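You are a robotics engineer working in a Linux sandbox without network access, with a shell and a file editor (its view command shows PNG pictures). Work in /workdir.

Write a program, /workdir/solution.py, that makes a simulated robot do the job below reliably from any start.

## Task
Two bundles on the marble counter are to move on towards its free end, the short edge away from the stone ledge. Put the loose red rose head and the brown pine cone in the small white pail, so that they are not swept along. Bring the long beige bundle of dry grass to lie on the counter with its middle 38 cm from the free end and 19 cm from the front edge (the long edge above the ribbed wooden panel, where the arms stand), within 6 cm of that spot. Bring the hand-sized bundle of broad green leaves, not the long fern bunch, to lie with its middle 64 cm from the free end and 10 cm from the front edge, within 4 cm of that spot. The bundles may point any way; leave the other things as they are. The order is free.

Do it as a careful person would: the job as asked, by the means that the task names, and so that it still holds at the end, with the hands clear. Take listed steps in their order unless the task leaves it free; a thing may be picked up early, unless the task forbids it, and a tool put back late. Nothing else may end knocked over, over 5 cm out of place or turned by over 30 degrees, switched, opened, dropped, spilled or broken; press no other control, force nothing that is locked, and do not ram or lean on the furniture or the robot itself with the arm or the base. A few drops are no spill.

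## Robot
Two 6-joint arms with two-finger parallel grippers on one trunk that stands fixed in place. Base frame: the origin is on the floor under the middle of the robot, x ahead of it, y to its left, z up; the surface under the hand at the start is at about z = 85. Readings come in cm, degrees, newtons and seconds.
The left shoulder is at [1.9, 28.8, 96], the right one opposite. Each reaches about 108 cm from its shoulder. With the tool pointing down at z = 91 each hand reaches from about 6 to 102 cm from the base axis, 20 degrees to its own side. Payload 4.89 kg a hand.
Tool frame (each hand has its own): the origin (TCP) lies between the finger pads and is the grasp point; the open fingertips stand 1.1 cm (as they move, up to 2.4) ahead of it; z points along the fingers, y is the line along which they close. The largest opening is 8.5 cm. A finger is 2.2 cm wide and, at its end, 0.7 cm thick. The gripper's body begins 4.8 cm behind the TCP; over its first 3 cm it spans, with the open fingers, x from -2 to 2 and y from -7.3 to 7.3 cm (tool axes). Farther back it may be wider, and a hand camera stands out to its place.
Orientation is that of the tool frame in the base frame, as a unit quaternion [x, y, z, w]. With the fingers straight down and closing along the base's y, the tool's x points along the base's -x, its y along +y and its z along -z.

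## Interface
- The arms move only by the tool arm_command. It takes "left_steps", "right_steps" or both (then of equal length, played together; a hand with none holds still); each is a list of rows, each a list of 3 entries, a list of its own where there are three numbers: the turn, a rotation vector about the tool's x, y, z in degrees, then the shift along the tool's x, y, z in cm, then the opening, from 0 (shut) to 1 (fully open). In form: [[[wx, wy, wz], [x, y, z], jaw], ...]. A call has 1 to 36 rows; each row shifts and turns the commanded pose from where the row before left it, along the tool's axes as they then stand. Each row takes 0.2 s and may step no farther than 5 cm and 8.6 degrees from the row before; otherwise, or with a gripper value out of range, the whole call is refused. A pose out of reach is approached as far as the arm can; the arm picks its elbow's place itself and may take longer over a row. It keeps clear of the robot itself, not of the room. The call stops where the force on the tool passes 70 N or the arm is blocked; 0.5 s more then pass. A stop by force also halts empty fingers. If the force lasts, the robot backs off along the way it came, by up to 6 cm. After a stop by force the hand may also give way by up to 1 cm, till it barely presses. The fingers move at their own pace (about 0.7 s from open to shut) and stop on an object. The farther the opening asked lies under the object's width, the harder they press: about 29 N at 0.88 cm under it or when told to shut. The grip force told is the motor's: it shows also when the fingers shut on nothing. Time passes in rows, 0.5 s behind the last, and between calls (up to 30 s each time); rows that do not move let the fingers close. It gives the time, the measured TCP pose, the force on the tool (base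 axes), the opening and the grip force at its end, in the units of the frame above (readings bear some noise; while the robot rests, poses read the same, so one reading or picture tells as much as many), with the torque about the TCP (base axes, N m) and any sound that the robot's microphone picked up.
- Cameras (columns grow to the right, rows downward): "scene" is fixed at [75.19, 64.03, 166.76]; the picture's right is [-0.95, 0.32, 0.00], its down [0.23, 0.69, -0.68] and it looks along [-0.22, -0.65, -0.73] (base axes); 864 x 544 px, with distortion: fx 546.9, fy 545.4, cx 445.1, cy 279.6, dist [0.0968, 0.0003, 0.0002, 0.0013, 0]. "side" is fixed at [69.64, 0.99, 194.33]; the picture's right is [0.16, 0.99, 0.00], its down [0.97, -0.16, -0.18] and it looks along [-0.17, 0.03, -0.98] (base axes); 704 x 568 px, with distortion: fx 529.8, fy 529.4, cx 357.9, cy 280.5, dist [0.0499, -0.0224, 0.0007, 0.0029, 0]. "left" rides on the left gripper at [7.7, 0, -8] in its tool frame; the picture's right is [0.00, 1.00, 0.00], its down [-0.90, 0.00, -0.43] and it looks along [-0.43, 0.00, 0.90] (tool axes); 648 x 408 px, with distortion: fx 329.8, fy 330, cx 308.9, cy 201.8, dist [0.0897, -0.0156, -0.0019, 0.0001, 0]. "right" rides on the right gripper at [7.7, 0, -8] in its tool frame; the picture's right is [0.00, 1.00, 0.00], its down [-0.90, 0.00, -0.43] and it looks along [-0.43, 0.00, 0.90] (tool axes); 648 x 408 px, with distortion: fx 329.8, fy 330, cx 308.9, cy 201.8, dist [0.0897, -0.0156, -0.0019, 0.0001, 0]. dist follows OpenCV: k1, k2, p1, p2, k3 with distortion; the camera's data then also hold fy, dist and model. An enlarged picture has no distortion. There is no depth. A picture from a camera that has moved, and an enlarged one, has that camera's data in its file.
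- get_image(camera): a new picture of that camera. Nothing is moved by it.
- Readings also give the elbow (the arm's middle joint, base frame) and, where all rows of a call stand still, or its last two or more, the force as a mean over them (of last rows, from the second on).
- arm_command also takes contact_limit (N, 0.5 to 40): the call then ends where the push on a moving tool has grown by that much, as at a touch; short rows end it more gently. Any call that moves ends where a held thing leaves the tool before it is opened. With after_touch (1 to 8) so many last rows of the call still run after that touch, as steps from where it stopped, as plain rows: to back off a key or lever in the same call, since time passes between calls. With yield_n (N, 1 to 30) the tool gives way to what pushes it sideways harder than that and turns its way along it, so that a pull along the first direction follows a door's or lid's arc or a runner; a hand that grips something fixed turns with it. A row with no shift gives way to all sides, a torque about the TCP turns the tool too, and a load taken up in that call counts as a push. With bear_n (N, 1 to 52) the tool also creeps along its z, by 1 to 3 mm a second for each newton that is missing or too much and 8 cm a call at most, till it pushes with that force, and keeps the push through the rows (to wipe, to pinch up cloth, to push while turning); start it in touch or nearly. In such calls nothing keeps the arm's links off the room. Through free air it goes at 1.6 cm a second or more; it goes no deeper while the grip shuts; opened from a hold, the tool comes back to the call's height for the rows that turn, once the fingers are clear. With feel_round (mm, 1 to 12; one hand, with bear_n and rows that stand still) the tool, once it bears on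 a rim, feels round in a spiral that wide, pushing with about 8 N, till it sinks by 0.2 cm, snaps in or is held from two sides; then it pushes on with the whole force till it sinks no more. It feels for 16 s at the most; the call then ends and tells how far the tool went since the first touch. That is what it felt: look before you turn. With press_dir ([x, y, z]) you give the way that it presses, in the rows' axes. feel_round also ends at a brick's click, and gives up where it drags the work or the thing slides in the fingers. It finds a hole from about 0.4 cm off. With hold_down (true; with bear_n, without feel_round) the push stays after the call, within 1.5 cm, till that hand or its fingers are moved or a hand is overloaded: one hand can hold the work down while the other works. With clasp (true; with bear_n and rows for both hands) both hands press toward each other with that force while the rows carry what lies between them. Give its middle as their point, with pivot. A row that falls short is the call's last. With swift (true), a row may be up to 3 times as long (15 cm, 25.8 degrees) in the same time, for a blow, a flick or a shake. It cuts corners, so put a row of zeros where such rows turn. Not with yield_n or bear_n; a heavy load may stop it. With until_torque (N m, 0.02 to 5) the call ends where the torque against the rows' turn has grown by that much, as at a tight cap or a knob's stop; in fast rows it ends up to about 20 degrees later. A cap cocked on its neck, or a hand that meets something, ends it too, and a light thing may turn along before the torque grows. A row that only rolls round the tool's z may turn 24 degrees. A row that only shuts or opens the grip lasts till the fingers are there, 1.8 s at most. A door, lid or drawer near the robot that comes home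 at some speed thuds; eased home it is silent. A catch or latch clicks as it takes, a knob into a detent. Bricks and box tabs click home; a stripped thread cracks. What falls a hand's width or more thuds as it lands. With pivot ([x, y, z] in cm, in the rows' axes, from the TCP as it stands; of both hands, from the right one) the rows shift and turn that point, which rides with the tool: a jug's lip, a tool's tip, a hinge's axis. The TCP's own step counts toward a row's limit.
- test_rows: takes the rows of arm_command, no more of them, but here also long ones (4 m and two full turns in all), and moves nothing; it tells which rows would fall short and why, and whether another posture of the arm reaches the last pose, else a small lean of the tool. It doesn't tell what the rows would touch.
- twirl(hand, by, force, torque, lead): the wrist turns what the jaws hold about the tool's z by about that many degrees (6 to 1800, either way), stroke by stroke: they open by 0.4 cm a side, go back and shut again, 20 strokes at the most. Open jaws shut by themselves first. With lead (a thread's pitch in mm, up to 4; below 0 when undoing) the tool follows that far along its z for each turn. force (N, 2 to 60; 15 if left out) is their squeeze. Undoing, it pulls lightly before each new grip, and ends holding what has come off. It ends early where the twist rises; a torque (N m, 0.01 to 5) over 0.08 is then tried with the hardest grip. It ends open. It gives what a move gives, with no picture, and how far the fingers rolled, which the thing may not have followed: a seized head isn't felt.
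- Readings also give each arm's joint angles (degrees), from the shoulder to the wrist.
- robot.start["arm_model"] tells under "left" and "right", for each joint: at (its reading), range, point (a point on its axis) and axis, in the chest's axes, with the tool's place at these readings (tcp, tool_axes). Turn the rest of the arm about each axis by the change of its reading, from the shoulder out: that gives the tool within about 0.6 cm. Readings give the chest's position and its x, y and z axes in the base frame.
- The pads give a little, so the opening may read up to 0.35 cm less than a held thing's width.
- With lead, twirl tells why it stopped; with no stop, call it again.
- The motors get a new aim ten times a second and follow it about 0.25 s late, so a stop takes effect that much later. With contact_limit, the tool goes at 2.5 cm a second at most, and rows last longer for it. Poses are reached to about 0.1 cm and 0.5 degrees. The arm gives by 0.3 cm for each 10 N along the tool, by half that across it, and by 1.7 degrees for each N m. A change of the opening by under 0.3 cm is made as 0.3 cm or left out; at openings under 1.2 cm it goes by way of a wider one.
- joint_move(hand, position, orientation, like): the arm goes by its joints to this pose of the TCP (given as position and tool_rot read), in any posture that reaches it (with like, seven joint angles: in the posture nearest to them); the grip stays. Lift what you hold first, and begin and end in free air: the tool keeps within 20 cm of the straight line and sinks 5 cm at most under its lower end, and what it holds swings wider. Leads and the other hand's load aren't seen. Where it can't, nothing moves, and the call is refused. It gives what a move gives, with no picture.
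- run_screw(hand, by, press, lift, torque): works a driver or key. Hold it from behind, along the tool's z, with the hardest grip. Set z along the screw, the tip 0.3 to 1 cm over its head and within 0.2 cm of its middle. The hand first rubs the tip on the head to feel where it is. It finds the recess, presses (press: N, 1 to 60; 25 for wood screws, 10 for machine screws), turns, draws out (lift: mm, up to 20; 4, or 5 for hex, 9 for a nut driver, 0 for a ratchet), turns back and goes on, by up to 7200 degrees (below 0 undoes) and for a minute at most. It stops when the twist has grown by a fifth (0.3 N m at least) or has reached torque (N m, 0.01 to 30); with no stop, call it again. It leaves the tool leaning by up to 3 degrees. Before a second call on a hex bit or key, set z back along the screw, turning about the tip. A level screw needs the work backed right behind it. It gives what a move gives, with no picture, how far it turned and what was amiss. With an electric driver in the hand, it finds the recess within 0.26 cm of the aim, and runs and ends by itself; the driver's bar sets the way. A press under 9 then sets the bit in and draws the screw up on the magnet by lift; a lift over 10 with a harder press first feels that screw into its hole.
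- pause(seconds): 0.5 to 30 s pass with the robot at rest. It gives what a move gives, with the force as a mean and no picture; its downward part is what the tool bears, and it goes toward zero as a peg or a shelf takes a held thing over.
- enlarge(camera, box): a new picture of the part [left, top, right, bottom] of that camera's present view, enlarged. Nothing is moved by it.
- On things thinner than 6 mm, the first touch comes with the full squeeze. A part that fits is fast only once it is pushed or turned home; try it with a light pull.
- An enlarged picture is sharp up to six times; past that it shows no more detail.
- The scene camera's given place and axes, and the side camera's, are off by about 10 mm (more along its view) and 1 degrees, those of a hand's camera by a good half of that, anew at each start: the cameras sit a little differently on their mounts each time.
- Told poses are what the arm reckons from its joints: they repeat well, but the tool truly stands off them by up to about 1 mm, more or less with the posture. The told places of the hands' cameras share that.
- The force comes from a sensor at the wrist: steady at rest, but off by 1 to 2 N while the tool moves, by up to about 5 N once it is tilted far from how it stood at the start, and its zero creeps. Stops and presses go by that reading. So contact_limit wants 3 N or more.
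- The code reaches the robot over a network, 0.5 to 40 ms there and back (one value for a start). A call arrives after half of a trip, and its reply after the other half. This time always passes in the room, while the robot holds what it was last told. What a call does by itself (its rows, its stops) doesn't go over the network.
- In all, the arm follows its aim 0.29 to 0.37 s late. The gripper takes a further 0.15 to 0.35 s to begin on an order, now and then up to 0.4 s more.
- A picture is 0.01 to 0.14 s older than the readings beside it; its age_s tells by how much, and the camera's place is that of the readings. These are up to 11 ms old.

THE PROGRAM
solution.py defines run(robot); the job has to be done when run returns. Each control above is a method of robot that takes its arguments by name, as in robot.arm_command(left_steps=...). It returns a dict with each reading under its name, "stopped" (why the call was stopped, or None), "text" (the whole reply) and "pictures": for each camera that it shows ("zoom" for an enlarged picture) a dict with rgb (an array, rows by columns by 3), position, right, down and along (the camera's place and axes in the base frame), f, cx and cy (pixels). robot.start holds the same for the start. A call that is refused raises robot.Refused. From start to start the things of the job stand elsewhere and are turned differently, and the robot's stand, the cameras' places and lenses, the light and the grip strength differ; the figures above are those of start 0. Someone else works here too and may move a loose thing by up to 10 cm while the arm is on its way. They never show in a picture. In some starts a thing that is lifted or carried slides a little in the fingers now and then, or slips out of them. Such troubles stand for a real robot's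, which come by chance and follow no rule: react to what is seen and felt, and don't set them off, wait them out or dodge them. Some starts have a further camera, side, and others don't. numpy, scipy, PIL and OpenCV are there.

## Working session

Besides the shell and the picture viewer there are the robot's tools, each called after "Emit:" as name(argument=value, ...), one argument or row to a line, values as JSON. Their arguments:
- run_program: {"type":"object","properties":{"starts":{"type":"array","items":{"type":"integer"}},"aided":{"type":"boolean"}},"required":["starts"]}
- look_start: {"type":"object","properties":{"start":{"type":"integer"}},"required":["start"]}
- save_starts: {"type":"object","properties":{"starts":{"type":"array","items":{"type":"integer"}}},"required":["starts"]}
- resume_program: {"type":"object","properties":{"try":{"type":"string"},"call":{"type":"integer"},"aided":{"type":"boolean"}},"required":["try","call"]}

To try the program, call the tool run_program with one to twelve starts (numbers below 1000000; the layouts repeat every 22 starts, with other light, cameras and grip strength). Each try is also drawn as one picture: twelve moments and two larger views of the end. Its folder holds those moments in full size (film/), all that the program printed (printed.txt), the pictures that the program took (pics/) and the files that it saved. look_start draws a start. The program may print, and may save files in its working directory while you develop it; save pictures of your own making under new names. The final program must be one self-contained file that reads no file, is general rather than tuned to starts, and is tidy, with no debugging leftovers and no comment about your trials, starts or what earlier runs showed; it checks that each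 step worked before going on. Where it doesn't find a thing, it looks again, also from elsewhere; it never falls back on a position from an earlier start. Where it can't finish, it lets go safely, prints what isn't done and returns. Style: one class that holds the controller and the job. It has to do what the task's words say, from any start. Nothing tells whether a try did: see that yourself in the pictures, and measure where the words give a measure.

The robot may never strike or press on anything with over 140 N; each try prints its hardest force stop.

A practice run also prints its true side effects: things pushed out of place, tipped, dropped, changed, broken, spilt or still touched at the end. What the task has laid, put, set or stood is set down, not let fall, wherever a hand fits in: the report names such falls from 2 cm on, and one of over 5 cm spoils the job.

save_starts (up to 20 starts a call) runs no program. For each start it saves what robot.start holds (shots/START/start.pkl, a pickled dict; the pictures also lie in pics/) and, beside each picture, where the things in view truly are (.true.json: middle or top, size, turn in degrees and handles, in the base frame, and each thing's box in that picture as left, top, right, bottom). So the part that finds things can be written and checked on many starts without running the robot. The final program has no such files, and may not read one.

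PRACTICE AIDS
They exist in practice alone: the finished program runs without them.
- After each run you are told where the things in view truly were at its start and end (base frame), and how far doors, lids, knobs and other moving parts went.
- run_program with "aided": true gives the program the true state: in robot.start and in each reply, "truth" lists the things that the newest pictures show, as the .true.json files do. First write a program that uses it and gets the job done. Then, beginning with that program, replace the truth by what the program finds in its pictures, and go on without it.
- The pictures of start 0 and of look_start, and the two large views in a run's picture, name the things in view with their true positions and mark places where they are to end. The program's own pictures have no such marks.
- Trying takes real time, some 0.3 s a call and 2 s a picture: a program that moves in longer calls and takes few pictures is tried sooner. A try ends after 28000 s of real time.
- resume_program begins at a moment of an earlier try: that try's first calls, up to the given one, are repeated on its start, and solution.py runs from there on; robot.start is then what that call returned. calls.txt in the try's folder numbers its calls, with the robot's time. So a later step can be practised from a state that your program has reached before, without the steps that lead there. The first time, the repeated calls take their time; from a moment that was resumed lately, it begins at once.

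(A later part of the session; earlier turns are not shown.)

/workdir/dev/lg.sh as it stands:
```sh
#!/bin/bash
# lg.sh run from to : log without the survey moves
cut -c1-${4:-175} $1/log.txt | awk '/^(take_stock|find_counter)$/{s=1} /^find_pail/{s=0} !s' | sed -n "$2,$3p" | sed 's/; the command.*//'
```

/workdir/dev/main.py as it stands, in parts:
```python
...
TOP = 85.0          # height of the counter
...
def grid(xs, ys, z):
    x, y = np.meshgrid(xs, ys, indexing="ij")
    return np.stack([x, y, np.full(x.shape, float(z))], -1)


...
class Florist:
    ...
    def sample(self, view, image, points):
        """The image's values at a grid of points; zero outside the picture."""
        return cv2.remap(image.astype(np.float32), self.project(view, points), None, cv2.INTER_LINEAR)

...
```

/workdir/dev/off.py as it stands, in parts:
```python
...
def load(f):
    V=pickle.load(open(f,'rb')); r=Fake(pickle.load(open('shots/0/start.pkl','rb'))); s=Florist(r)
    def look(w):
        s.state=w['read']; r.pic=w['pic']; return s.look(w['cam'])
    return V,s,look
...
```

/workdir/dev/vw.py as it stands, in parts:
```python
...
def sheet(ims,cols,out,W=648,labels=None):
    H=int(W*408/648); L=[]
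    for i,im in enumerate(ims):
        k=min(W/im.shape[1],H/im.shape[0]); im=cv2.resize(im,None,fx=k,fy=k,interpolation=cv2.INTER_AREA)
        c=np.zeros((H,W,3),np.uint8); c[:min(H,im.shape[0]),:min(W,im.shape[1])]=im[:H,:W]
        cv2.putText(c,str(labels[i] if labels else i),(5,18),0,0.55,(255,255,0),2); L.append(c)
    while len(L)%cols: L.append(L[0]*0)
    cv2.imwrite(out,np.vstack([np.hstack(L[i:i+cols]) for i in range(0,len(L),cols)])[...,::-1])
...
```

View /workdir/runs/016_start124/film.png

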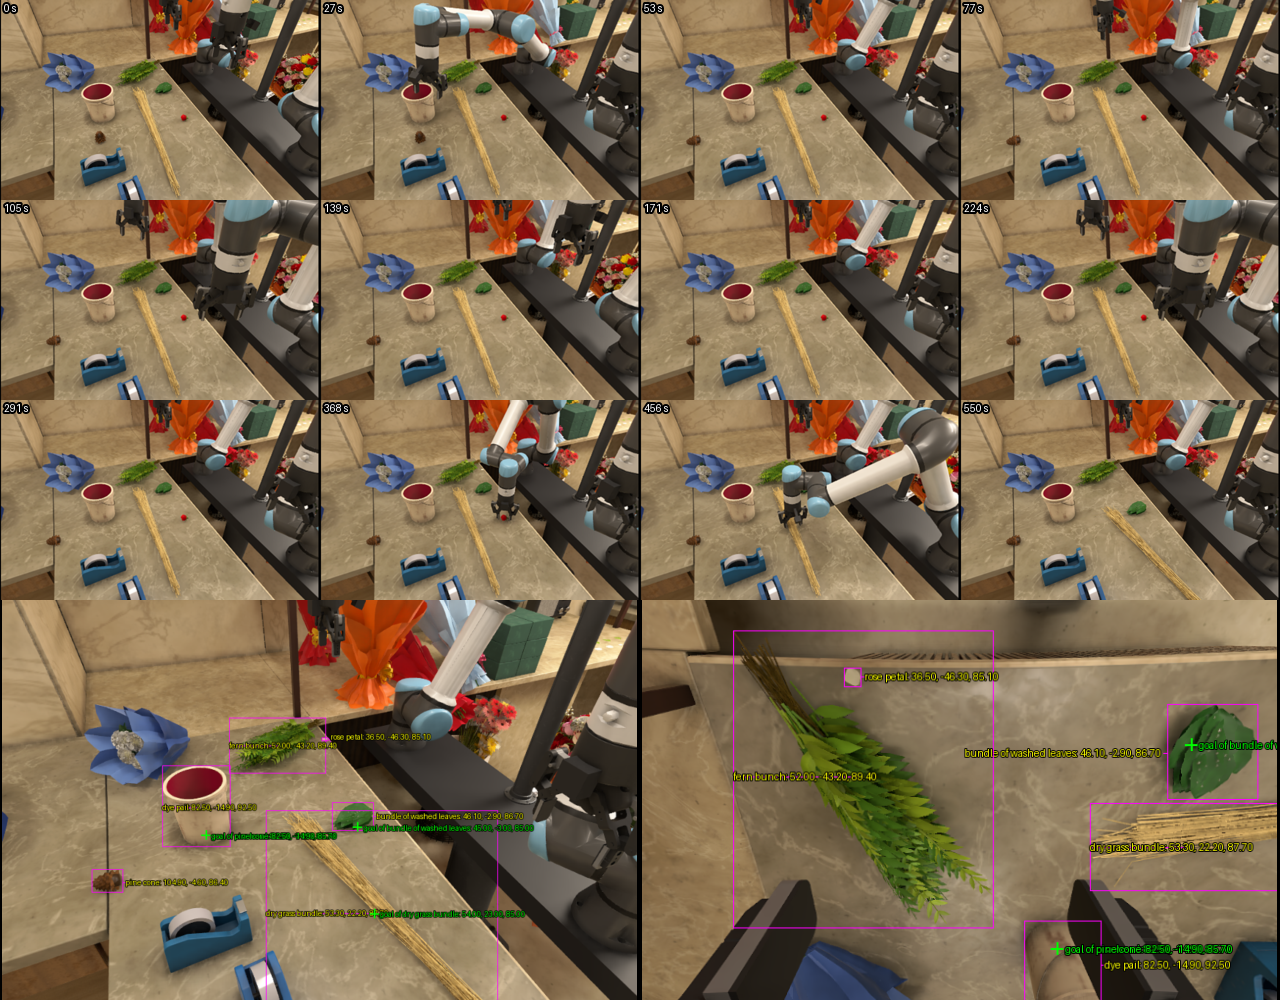

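```bash
cd /workdir && cat dev/vw.py; cat dev/off.py; echo; bash dev/lg.sh runs/016_start124 28 62 150; echo ======; bash dev/lg.sh runs/016_start125 32 66 150
```

```text
import sys,pickle,cv2,numpy as np
def sheet(ims,cols,out,W=648,labels=None):
    H=int(W*408/648); L=[]
    for i,im in enumerate(ims):
        k=min(W/im.shape[1],H/im.shape[0]); im=cv2.resize(im,None,fx=k,fy=k,interpolation=cv2.INTER_AREA)
        c=np.zeros((H,W,3),np.uint8); c[:min(H,im.shape[0]),:min(W,im.shape[1])]=im[:H,:W]
        cv2.putText(c,str(labels[i] if labels else i),(5,18),0,0.55,(255,255,0),2); L.append(c)
    while len(L)%cols: L.append(L[0]*0)
    cv2.imwrite(out,np.vstack([np.hstack(L[i:i+cols]) for i in range(0,len(L),cols)])[...,::-1])
if __name__=='__main__':
    V=pickle.load(open(sys.argv[1]+'/views.pkl','rb')); idx=eval(sys.argv[2]); cols=int(sys.argv[3]); W=int(sys.argv[4])
    idx=[i for i in idx if i<len(V)]
    sheet([V[i]['pic']['rgb'] for i in idx],cols,'dev/t.png',W,[f"{i} {V[i]['cam']} {V[i]['tag']}" for i in idx])
import sys,pickle,glob,time; sys.path.insert(0,'dev')
from main import *
np.set_printoptions(precision=2,suppress=True,linewidth=200)
class Fake:
    Refused=ValueError
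    def __init__(s,start): s.start=start
    def get_image(s,camera): return {'pictures':{camera:s.pic}}
def load(f):
    V=pickle.load(open(f,'rb')); r=Fake(pickle.load(open('shots/0/start.pkl','rb'))); s=Florist(r)
    def look(w):
        s.state=w['read']; r.pic=w['pic']; return s.look(w['cam'])
    return V,s,look
NAMES={'cone':'pine cone','rose':'rose head','grass':'dry grass bundle','leaves':'bundle of washed leaves'}
if __name__=='__main__':
  ims=[]
  for f in sorted(glob.glob('runs/007_*/views.pkl')):
    V,s,look=load(f); t=time.time(); views=[look(w) for w in V[:8]]
    s.survey=lambda *a: views; s.look_at=lambda *a: views[0]; s.take_turn=lambda h:h
    s.find_counter(0); T=V[7]['truth']; top=T['marble counter']['top']
    print(f[5:16],'goal',s.goal('grass')-[top[0]+5,top[1]+13],'pail',s.pail[:2]-T['dye pail']['centre'][:2],*[f"{n} {th.middle[:2]-T[NAMES[n]]['centre'][:2]} {len(th.outline)/16:.0f} {th.length:.1f}" for n,th in s.things.items()],len(s.bystanders),round(time.time()-t,1),s.plan_swing())
    im=np.zeros((85*4,130*4,3),np.uint8); O=s.obstacles()
    for p in O.points[np.argsort(O.points[:,2])]:
        c=cv2.applyColorMap(np.uint8([[(p[2]-85)*11]]),cv2.COLORMAP_JET)[0,0].tolist(); x,y=int((p[1]+62)*4),int((p[0]-27)*4); cv2.rectangle(im,(x-2,y-2),(x+2,y+2),c,-1)
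    ims.append(im)
  cv2.imwrite('dev/t.png',np.vstack([np.hstack(ims[i:i+2]) for i in range(0,8,2)]))

  #32 t40 r n1 [86.4, 2.1, 87.8, -129.6, 6.7, 7.8] ask2.83 w4.03 g38.1 F[0.2, 0.5, 0.2] J6 149.0 
put_in_pail right cone
choose -> [82.4, -15.0, 99.5, -130.0, 0.0, 0.0] 4.83 gap 1.4 cpu 1.3
  #33 t43 r n3 [86.2, 1.8, 89.7, -129.6, 6.7, 7.8] ask2.83 w3.96 g0.0 F[0.0, 0.4, 0.0] J6 148.9 
  #34 t46 r n15 [83.4, -10.5, 108.4, -129.8, 3.3, 2.7] ask2.83 w2.81 g0.0 F[0.4, 0.1, -0.3] J6 142.1 stopped in row 13 (right hand): the held thing le
put_in_pail RAISED it slipped out of the fingers
recover
  #35 t51 r n18 [40.0, -35.0, 120.0, 0.2, 0.1, 0.1] ask2.83 w2.81 g0.0 F[0.3, 0.4, 0.3] J6 -11.4 
  #36 t52 r n1 [40.0, -35.0, 120.0, 0.2, 0.0, 0.0] ask8.50 w8.51 g0.0 F[0.2, 0.6, 0.1] J6 -11.3 
in_pail cone
choose -> [83.2, -16.6, 112.0, -50.0, 2.0, 0.3] 8.5 gap 14.5 cpu 0.0
  #37 t56 r n11 [83.3, -16.7, 112.0, -50.1, 1.7, 0.5] ask8.50 w8.51 g0.1 F[-0.6, 0.8, 0.3] J6 58.7 
  #38 view 14 right
find_pail True [82.4, -14.7, 100.0]
in_pail -> False
find_pail True [82.4, -15.0, 100.0]
take_stock -> {'cone': ([103.6, -4.4, 87.2], 165, 21), 'rose': ([45.7, 4.6, 86.7], 98, 8), 'grass': ([62.1, 3.3, 87.3], 85, 316), 'leaves': ([45.1, -2
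  #55 t77 l n9 [40.0, 44.9, 120.0, -0.3, -0.0, -0.3] ask8.50 w8.51 g0.0 F[0.5, -0.1, -0.1] J6 -28.6 
take_hold right cone
inspect right cone
choose -> [95.2, -10.0, 109.3, -136.3, 27.2, 6.6] 8.5 gap 8.5 cpu 0.0
  #56 t81 r n14 [95.1, -10.0, 109.4, -136.4, 27.3, 6.7] ask8.50 w8.51 g0.1 F[0.1, 0.3, 0.0] J6 148.0 
  #57 view 25 right
choose -> [91.5, -3.8, 108.3, -136.3, 23.3, 5.7] 8.5 gap 9.9 cpu 0.0
  #58 t82 r n2 [91.5, -3.8, 108.3, -136.3, 23.4, 5.5] ask8.50 w8.51 g0.0 F[0.1, 0.5, -0.5] J6 152.2 
  #59 view 26 right
inspect -> {'cone': ([104.4, -4.4, 86.5], 162, 29), 'rose': ([45.7, 4.6, 86.7], 98, 8), 'grass': ([62.1, 3.3, 87.3], 85, 316), 'leaves': ([45.1, -22.7
choose RAISED there is no room for the right hand
take_hold RAISED there is no room for the right hand
recover
  #60 t92 r n19 [40.1, -35.0, 120.0, 0.2, 0.2, 0.1] ask8.50 w8.51 g0.1 F[1.2, 0.3, 0.3] J6 -11.4 
in_pail cone
choose -> [82.6, -18.6, 112.0, -30.0, 0.0, 0.0] 8.5 gap 14.7 cpu 0.0
  #61 t95 r n11 [82.6, -18.7, 111.8, -30.0, -0.5, -0.1] ask8.50 w8.51 g0.0 F[0.7, 0.4, 0.0] J6 37.2 
  #62 view 27 right
======
  #34 t45 r n4 [85.9, 2.3, 95.1, -87.3, 7.0, 12.4] ask2.92 w4.08 g29.7 F[-0.9, -0.6, -1.3] J6 106.2 
  #35 t46 r n15 [85.9, 2.3, 104.4, -87.5, 10.4, 13.6] ask2.92 w3.0 g0.1 F[-0.9, -0.6, -1.4] J6 106.7 stopped in row 4 (right hand): the held thing lef
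put_in_pail RAISED it slipped out of the fingers
recover
  #36 t50 r n14 [40.0, -35.0, 119.9, 0.1, 0.1, 0.2] ask2.92 w3.0 g0.0 F[0.4, 0.4, -0.3] J6 -11.3 
  #37 t51 r n1 [40.0, -35.0, 119.9, 0.1, 0.1, 0.1] ask8.50 w8.52 g0.0 F[0.5, 0.5, -0.3] J6 -11.3 
in_pail cone
choose -> [84.5, -17.0, 111.9, -120.6, 3.9, 0.7] 8.5 gap 14.3 cpu 0.0
  #38 t55 r n17 [84.5, -17.1, 111.9, -120.6, 4.1, 0.5] ask8.50 w8.52 g0.1 F[0.0, -0.3, -0.1] J6 128.8 
  #39 view 14 right
find_pail True [86.4, -15.1, 100.0]
in_pail -> False
find_pail True [86.4, -15.1, 100.0]
take_stock -> {'cone': ([99.3, -7.3, 87.2], 153, 18), 'rose': ([39.4, 9.2, 86.7], 61, 8), 'grass': ([62.2, 3.3, 87.3], 85, 310), 'leaves': ([45.1, -22
  #56 t77 l n9 [40.0, 44.9, 120.0, 0.0, 0.1, -0.3] ask8.50 w8.52 g0.0 F[0.8, 0.2, -0.4] J6 -28.3 
take_hold right cone
inspect right cone
choose -> [93.1, -12.2, 110.2, -137.3, 21.5, 4.8] 8.5 gap 7.8 cpu 0.0
  #57 t80 r n14 [93.1, -12.4, 110.0, -137.5, 21.1, 4.8] ask8.50 w8.52 g0.0 F[-1.0, -0.4, -0.2] J6 147.9 
  #58 view 25 right
choose -> [88.7, -6.1, 109.1, -137.3, 19.5, 4.4] 8.5 gap 8.3 cpu 0.0
  #59 t82 r n2 [88.7, -6.2, 109.2, -137.2, 19.6, 4.2] ask8.50 w8.52 g0.2 F[-0.6, -0.8, -0.4] J6 152.2 
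  #60 view 26 right
inspect -> {'cone': ([99.9, -7.5, 87.0], 150, 30), 'rose': ([39.4, 9.2, 86.7], 61, 8), 'grass': ([62.2, 3.3, 87.3], 85, 310), 'leaves': ([45.1, -22.8,
choose RAISED there is no room for the right hand
take_hold RAISED there is no room for the right hand
recover
  #61 t94 r n19 [40.0, -34.9, 119.9, -0.1, 0.1, 0.3] ask8.50 w8.52 g0.1 F[0.6, 0.5, -0.3] J6 -11.0 
in_pail cone
choose -> [84.7, -11.9, 112.0, 139.4, 9.9, 1.6] 8.5 gap 15.3 cpu 0.0
  #62 t98 r n19 [84.7, -11.9, 111.8, 139.4, 9.5, 1.4] ask8.50 w8.52 g0.1 F[-1.0, 0.0, -0.1] J6 -127.5 
  #63 view 27 right
find_pail True [86.4, -15.1, 100.0]
in_pail -> False
find_pail True [86.4, -15.1, 100.0]
```

```bash
cd /workdir && bash dev/lg.sh runs/016_start126 32 84 150 | grep -v "find_pail"; echo ======; bash dev/lg.sh runs/016_start130 104 185 150| grep -v "find_pail"
```

```text
  #34 t47 r n4 [85.1, -19.7, 95.1, -7.6, 6.9, 0.7] ask2.92 w4.12 g38.0 F[-0.5, 0.1, -0.9] J6 14.0 
  #35 t49 r n9 [90.0, -21.3, 107.3, -1.0, 16.3, 1.3] ask2.92 w3.0 g0.0 F[0.0, 0.3, 0.0] J6 6.0 stopped in row 7 (right hand): the held thing left the 
put_in_pail RAISED it slipped out of the fingers
recover
  #36 t52 r n12 [40.1, -35.1, 119.9, 0.2, 0.2, 0.3] ask2.92 w3.0 g0.2 F[0.3, 0.8, 0.7] J6 -11.6 
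  #37 t53 r n1 [40.1, -35.1, 120.0, 0.2, 0.1, 0.2] ask8.50 w8.48 g0.0 F[0.1, 0.4, -0.2] J6 -11.5 
in_pail cone
choose -> [92.8, -23.8, 110.9, -146.2, 18.0, 1.2] 8.5 gap 13.6 cpu 0.0
  #38 t58 r n20 [92.7, -23.9, 110.7, -146.4, 18.0, 1.0] ask8.50 w8.48 g0.1 F[0.0, 0.0, -0.4] J6 149.4 
  #39 view 14 right
in_pail -> False
take_stock -> {'cone': ([84.4, -14.1, 87.2], 151, 19), 'rose': ([46.5, 9.0, 86.7], 88, 8), 'grass': ([62.1, -1.7, 87.3], 85, 319), 'leaves': ([47.0, -
  #56 t82 l n9 [40.0, 45.0, 120.1, -0.1, 0.2, 0.1] ask8.50 w8.52 g0.0 F[-0.2, -0.7, -0.4] J6 -28.2 
take_hold right cone
inspect right cone
choose -> [84.9, -16.1, 111.4, -109.7, 7.9, 1.4] 8.5 gap 16.9 cpu 0.0
  #57 t85 r n10 [84.9, -16.0, 111.3, -109.8, 7.8, 1.3] ask8.50 w8.48 g0.0 F[0.1, -0.2, -0.1] J6 118.7 
  #58 view 25 right
choose -> [80.7, -12.8, 111.2, -109.7, 0.0, 0.0] 8.5 gap 17.4 cpu 0.0
  #59 t86 r n2 [80.6, -12.8, 111.3, -109.8, 0.4, 0.3] ask8.50 w8.48 g0.0 F[-0.4, -0.4, 0.2] J6 121.5 
  #60 view 26 right
inspect -> {'cone': ([85.0, -14.2, 86.3], 139, 31), 'rose': ([46.5, 9.0, 86.7], 88, 8), 'grass': ([62.1, -1.7, 87.3], 85, 319), 'leaves': ([47.0, -27.
choose -> [85.0, -14.2, 87.6, -39.8, 0.0, 0.0] 8.5 gap 3.1 cpu 0.0
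approach right cone
  #61 t89 r n1 [80.7, -12.8, 111.3, -109.8, 0.3, 0.4] ask8.50 w8.48 g0.0 F[0.2, -0.1, 0.1] J6 121.4 
  #62 t92 r n10 [84.9, -14.2, 94.5, -39.6, -0.4, -0.2] ask8.50 w8.48 g0.1 F[-0.3, 0.6, 0.2] J6 49.8 
  #63 view 27 right
shows -> 0.7789839
  #64 t95 r n14 [85.0, -14.3, 87.6, -39.8, 0.1, -0.1] ask8.50 w8.48 g0.1 F[0.0, 0.7, 0.2] J6 49.9 
  #65 view 28 right
shows -> 0.27323404
take_hold RAISED it is not between the fingers
recover
  #66 t96 r n1 [85.0, -14.3, 87.6, -39.8, 0.1, -0.1] ask8.50 w8.48 g0.0 F[-0.3, -0.2, 0.4] J6 49.9 
  #67 t97 r n4 [85.0, -14.3, 94.5, -39.8, 0.1, -0.1] ask8.50 w8.48 g0.2 F[-0.2, 0.9, -0.3] J6 49.9 
  #68 t101 r n13 [39.8, -34.9, 119.8, -0.3, 0.3, 0.3] ask8.50 w8.48 g0.0 F[-0.6, 0.7, -0.5] J6 -10.9 
in_pail cone
choose -> [93.8, -19.1, 111.2, 153.8, 20.0, 1.3] 8.5 gap 12.9 cpu 0.0
  #69 t106 r n21 [93.8, -19.0, 111.1, 153.8, 19.6, 1.4] ask8.50 w8.48 g0.1 F[-0.1, 0.6, 0.1] J6 -147.7 
  #70 view 29 right
in_pail -> False
take_stock -> {'cone': ([84.4, -14.1, 87.2], 152, 19), 'rose': ([46.5, 9.1, 86.7], 86, 8), 'grass': ([62.1, -1.6, 87.3], 85, 320), 'leaves': ([47.0, -
  #87 t131 l n9 [39.8, 44.9, 120.0, 0.3, 0.5, 0.0] ask8.50 w8.52 g0.0 F[-0.1, -0.1, -0.5] J6 -28.0 
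take_hold right cone
inspect right cone
choose -> [84.8, -16.0, 111.4, -109.7, 7.9, 1.4] 8.5 gap 17.0 cpu 0.0
  #88 t134 r n10 [84.8, -16.0, 111.4, -109.6, 7.8, 1.7] ask8.50 w8.48 g0.1 F[-0.3, 0.4, -0.4] J6 118.6 
  #89 view 40 right
choose -> [80.6, -12.7, 111.2, -109.7, 0.0, 0.0] 8.5 gap 17.4 cpu 0.0
======
  #91 t117 r n1 [37.3, 3.4, 87.6, -68.5, 0.6, -0.4] ask3.60 w3.51 g1.8 F[0.0, -0.6, 1.4] J6 110.2 
  #92 t118 r n1 [37.3, 3.4, 87.6, -68.5, 0.6, -0.4] ask3.60 w3.51 g2.1 F[0.1, -0.5, 1.5] J6 110.2 
put_in_pail right rose
choose -> [86.5, -3.0, 99.5, 17.2, 13.4, 4.1] 4.31 gap 1.1 cpu 1.1
  #93 t121 r n3 [37.3, 3.4, 89.5, -68.5, 0.6, -0.4] ask3.60 w3.51 g1.7 F[0.4, -0.4, -1.0] J6 110.2 
  #94 t126 r n19 [74.7, -1.7, 94.9, -3.7, 10.2, 3.1] ask3.60 w3.47 g1.1 F[-0.2, -0.2, 0.3] J6 24.5 
  #95 t128 r n10 [81.4, -3.0, 108.0, 11.1, 12.2, 3.8] ask3.60 w3.43 g0.1 F[-0.7, -0.3, -0.2] J6 7.2 stopped in row 9 (right hand): the held thing left
put_in_pail RAISED it slipped out of the fingers
recover
  #96 t131 r n12 [39.9, -35.0, 119.9, 0.0, 0.2, 0.2] ask3.60 w3.43 g0.0 F[0.0, -0.3, -0.6] J6 -11.3 
  #97 t133 r n1 [39.9, -35.0, 120.0, -0.0, 0.0, 0.1] ask8.50 w8.5 g0.2 F[0.2, 0.1, -0.5] J6 -11.2 
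in_pail rose
choose -> [83.2, -5.1, 111.5, -132.8, 9.6, 3.0] 8.5 gap 18.7 cpu 0.0
  #98 t138 r n18 [83.2, -5.1, 111.5, -132.9, 9.4, 2.8] ask8.50 w8.5 g0.0 F[-0.1, -0.1, 0.0] J6 149.4 
  #99 view 20 right
in_pail -> False
take_stock -> {'rose': ([68.0, -4.4, 86.7], 60, 8), 'grass': ([62.2, -1.6, 87.3], 84, 323), 'leaves': ([45.2, -27.5, 86.7], -159, 74)} {'grass': [54.1
  #116 t162 l n9 [40.0, 45.0, 120.0, 0.1, 0.2, -0.2] ask8.50 w8.5 g0.0 F[-0.3, 0.3, -0.2] J6 -28.2 
take_hold right rose
inspect right rose
choose -> [70.5, -1.3, 110.7, -39.4, 0.0, 0.0] 8.5 gap 24.9 cpu 0.0
  #117 t165 r n7 [70.6, -1.4, 110.6, -39.9, 0.1, -0.0] ask8.50 w8.5 g0.0 F[0.3, -0.2, -0.1] J6 61.9 
  #118 view 31 right
choose -> [65.4, -7.5, 110.7, -39.4, 0.0, 0.0] 8.5 gap 27.2 cpu 0.0
  #119 t167 r n2 [65.4, -7.4, 110.6, -39.3, -0.2, 0.2] ask8.50 w8.5 g0.1 F[0.3, -0.2, 0.0] J6 58.2 
  #120 view 32 right
inspect -> {'rose': ([68.2, -4.3, 86.9], 63, 9), 'grass': ([62.2, -1.6, 87.3], 84, 323), 'leaves': ([45.2, -27.5, 86.7], -159, 74)} 
choose -> [68.2, -4.3, 87.6, 60.6, 0.0, 0.0] 8.5 gap 0.8 cpu 0.8
approach right rose
  #121 t171 r n1 [65.4, -7.4, 110.6, -39.3, -0.2, 0.2] ask8.50 w8.5 g0.1 F[0.2, -0.2, -0.2] J6 58.2 
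  #122 t175 r n14 [68.2, -4.4, 94.5, 60.7, -0.3, -0.3] ask8.50 w8.5 g0.2 F[0.1, -0.2, 0.6] J6 -40.0 
  #123 view 33 right
shows -> 0.85754746
  #124 t178 r n14 [68.3, -4.3, 88.2, 60.5, -0.1, 0.2] ask8.50 w8.5 g0.3 F[0.2, -0.6, 0.7] J6 -40.0 stopped in row 14 (right hand): the force on the to
  #125 view 34 right
shows -> 0.7897542
  #126 t180 r n1 [68.1, -4.2, 88.7, 60.5, -0.4, 0.2] ask4.75 w4.95 g4.7 F[-4.2, 2.1, 10.9] J6 -39.9 
  #127 t181 r n1 [68.2, -4.2, 88.6, 60.5, -0.2, 0.1] ask4.30 w4.52 g4.6 F[-3.5, 1.5, 9.3] J6 -39.9 
  #128 t182 r n1 [68.2, -4.2, 88.6, 60.5, -0.1, -0.1] ask4.30 w4.52 g3.6 F[-3.4, 1.8, 9.1] J6 -39.9 
  #129 t183 r n1 [68.2, -4.2, 88.6, 60.5, -0.3, -0.0] ask4.30 w4.52 g4.1 F[-3.8, 1.6, 9.3] J6 -39.9 
  #130 t184 r n1 [68.2, -4.2, 88.6, 60.5, -0.3, -0.0] ask4.30 w4.52 g4.3 F[-3.8, 2.0, 9.3] J6 -39.9 
put_in_pail right rose
choose -> [86.2, -2.7, 100.0, 27.4, 13.4, 4.2] 5.319999999999999 gap 1.2 cpu 1.0
  #131 t186 r n2 [68.2, -4.3, 90.2, 60.5, 0.2, -0.0] ask4.30 w4.29 g0.1 F[0.0, -0.2, -0.9] J6 -39.9 stopped in row 2 (right hand): the held thing left
put_in_pail RAISED it slipped out of the fingers
recover
  #132 t188 r n1 [68.2, -4.3, 90.2, 60.5, 0.2, -0.0] ask5.09 w5.07 g0.0 F[0.3, -0.3, -0.6] J6 -39.9 
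  #133 t189 r n4 [68.2, -4.4, 97.1, 60.5, 0.2, -0.0] ask5.09 w5.07 g0.1 F[-0.1, 0.2, -0.6] J6 -39.9 
  #134 t192 r n11 [39.9, -34.9, 120.1, 0.3, 0.5, 0.2] ask5.09 w5.07 g0.0 F[0.5, -0.4, -0.4] J6 -11.4 
  #135 t194 r n1 [40.0, -34.9, 120.1, 0.3, 0.0, -0.3] ask8.50 w8.5 g0.2 F[0.2, 0.1, -0.2] J6 -11.0 
in_pail rose
choose -> [82.8, -0.1, 111.7, 157.4, 13.4, 4.2] 8.5 gap 19.6 cpu 0.0
  #136 t199 r n22 [83.0, -0.3, 111.8, 157.1, 13.4, 4.2] ask8.50 w8.5 g0.2 F[-0.2, -0.6, -0.1] J6 -137.5 
  #137 view 35 right
in_pail -> False
take_stock -> {'rose': ([69.6, -3.9, 86.7], -157, 7), 'grass': ([64.8, -3.0, 87.3], 84, 327), 'leaves': ([45.2, -27.5, 86.7], -159, 73)} {'grass': [54
  #154 t221 l n9 [40.0, 44.9, 120.0, 0.1, -0.0, 0.1] ask8.50 w8.5 g0.0 F[0.0, -0.6, 0.2] J6 -27.9 
take_hold right rose
inspect right rose
choose -> [72.1, -0.8, 110.7, -39.5, 0.0, 0.0] 8.5 gap 23.7 cpu 0.0
  #155 t224 r n7 [72.2, -0.9, 110.8, -39.6, -0.1, 0.1] ask8.50 w8.5 g0.0 F[0.4, -0.1, -0.1] J6 61.5 
  #156 view 46 right
choose -> [67.1, -6.9, 110.7, -39.5, 0.0, 0.0] 8.5 gap 26.5 cpu 0.0
  #157 t226 r n2 [67.1, -6.9, 110.7, -39.6, -0.1, 0.1] ask8.50 w8.5 g0.0 F[0.7, -0.2, 0.2] J6 58.4 
  #158 view 47 right
inspect RAISED it is no longer where it was seen
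take_hold RAISED it is no longer where it was seen
recover
  #159 t229 r n9 [39.9, -35.0, 119.9, 0.5, 0.3, 0.2] ask8.50 w8.5 g0.0 F[0.3, -0.2, -0.6] J6 -11.7 
in_pail rose
choose -> [84.9, -6.9, 111.7, -122.6, 13.4, 4.2] 8.5 gap 18.9 cpu 0.0
  #160 t233 r n17 [85.0, -7.2, 111.4, -122.9, 13.1, 3.7] ask8.50 w8.5 g0.1 F[-0.8, -0.1, 0.2] J6 137.7 
  #161 view 48 right
in_pail -> False
take_stock -> {'rose': ([69.5, -4.0, 86.7], -164, 7), 'grass': ([64.8, -3.1, 87.3], 84, 330), 'leaves': ([45.2, -27.5, 86.7], -159, 73)} {'grass': [54
  #178 t254 l n9 [39.9, 45.0, 120.0, 0.2, 0.3, -0.1] ask8.50 w8.5 g0.1 F[-0.2, 0.0, -0.1] J6 -28.1 
```

```bash
cd /workdir && cat > dev/mv.py <<'EOF'
import sys,pickle; sys.path.insert(0,'dev')
from vw import sheet
# mv.py cols width run:idx ...
cols,W=int(sys.argv[1]),int(sys.argv[2]); ims=[];lab=[];C={}
for a in sys.argv[3:]:
    r,i=a.split(':')
    if r not in C: C[r]=pickle.load(open(f'runs/{r}/views.pkl','rb'))
    for k in i.split(','):
        v=C[r][int(k)]; ims.append(v['pic']['rgb']); lab.append(f"{r[4:]} {k} {v['cam']} {v['tag'][-14:]}")
sheet(ims,cols,'dev/t.png',W,lab)
EOF
python3 dev/mv.py 3 520 016_start124:25 016_start125:25 016_start126:25,27,28 016_start130:31,33,34,46
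```

```text
(no output)
```

View /workdir/dev/t.png

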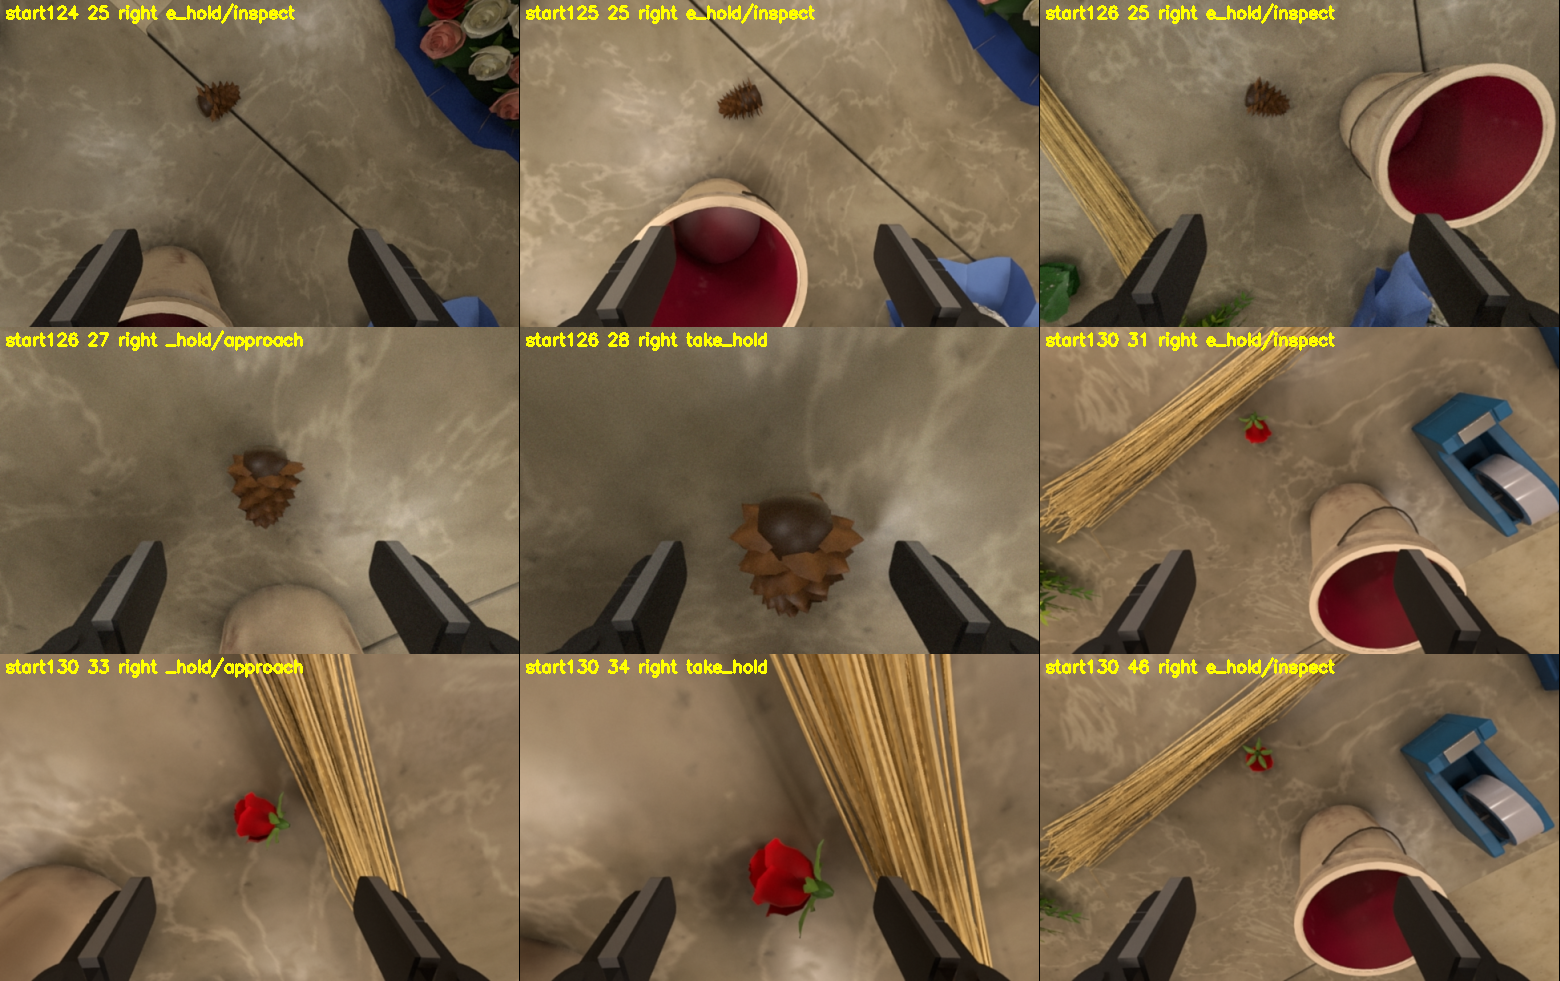

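```bash
cd /workdir && echo 112; grep -E "^(inspect ->|put_in_pail RAISED|in_pail ->)" runs/015_start112/log.txt | cut -c1-70; echo 126; grep -E "^(inspect ->|put_in_pail RAISED|in_pail ->)" runs/016_start126/log.txt | cut -c1-70
cat > dev/c1.py <<'EOF'
import sys; sys.path.insert(0,'dev')
from off import *
def get(run,i):
    V,s,look=load(f'runs/{run}/views.pkl'); s.mount,s.edges=pickle.load(open(f'runs/{run}/cal.pkl','rb')); return s,look(V[i]),V,look
k=648/520
s,v,V,look=get('016_start126',28)
for name,(x,y) in dict(base=(275,195),base2=(262,185),base3=(290,200),scale=(265,245),shadow=(170,230),shadow2=(270,305)).items():
    print(name,v.tone[int(y*k)-3:int(y*k)+4,int(x*k)-3:int(x*k)+4].reshape(-1,3).mean(0))
v=look(V[25]); print('far base',v.tone[int(100*k)-1:int(100*k)+2,int(212*k)-1:int(212*k)+2].reshape(-1,3).mean(0))
# orthophoto of everything
s,v,V,look=get('016_start124',0)
cells=grid(np.arange(20,150,0.2),np.arange(-80,80,0.2),TOP); acc=[]
for w in V[:40]:
    v=look(w); im=s.sample(v,w['pic']['rgb'],cells); m=s.sample(v,v.free,cells)<0.99
    acc.append(np.ma.array(im,mask=np.repeat(m[...,None],3,-1)))
o=np.ma.median(np.ma.array(acc[:10]+acc[25:27]),axis=0).filled(0).astype(np.uint8).copy()
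for x in range(20,150,10): cv2.putText(o,str(x),(0,(x-20)*5+4),0,0.4,(255,255,0),1); cv2.line(o,(28,(x-20)*5),(40,(x-20)*5),(255,255,0))
for y in range(-80,80,10): cv2.putText(o,str(y),((y+80)*5-8,12),0,0.4,(255,255,0),1)
cv2.imwrite('dev/t.png',o[...,::-1])
EOF
python3 dev/c1.py
```

```text
112
inspect -> {'cone': ([83.2, 9.1, 86.6], 60, 32), 'rose': ([39.6, 19.6,
put_in_pail RAISED it slipped out of the fingers
in_pail -> False
inspect -> {'cone': ([83.2, 8.9, 86.5], 91, 32), 'rose': ([39.6, 19.5,
in_pail -> True
inspect -> {'rose': ([39.7, 19.5, 86.3], -151, 13), 'grass': ([62.2, 8
in_pail -> True
inspect -> {'grass': ([53.5, 27.7, 87.3], 99, 290), 'leaves': ([45.0, 
126
inspect -> {'cone': ([79.5, -18.6, 86.6], 169, 33), 'rose': ([46.5, 9.
put_in_pail RAISED it slipped out of the fingers
in_pail -> False
inspect -> {'cone': ([85.0, -14.2, 86.3], 139, 31), 'rose': ([46.5, 9.
in_pail -> False
inspect -> {'cone': ([85.0, -14.4, 85.4], 139, 33), 'rose': ([46.5, 9.
in_pail -> False
inspect -> {'cone': ([85.0, -14.4, 85.2], 140, 34), 'rose': ([46.5, 9.
in_pail -> False
inspect -> {'cone': ([84.9, -14.0, 87.2], 145, 30), 'rose': ([46.5, 9.
in_pail -> False
inspect -> {'cone': ([84.9, -14.0, 87.3], 143, 30), 'rose': ([46.5, 9.
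put_in_pail RAISED it slipped out of the fingers
in_pail -> False
inspect -> {'cone': ([81.2, -13.5, 86.3], -165, 33), 'rose': ([46.5, 9
in_pail -> True
inspect -> {'rose': ([46.4, 9.0, 86.9], 129, 11), 'grass': ([62.1, -1.
in_pail -> True
inspect -> {'grass': ([53.3, 17.8, 87.3], 101, 293), 'leaves': ([47.0,
base [ 0.12 -0.01 -0.5 ]
base2 [ 0.2  -0.19 -0.67]
base3 [ 0.14 -0.03 -0.55]
scale [ 0.34 -0.38 -0.37]
shadow [ 0.01 -0.01 -0.19]
shadow2 [ 0.01  0.   -0.08]
far base [ 0.07  0.1  -0.45]
```

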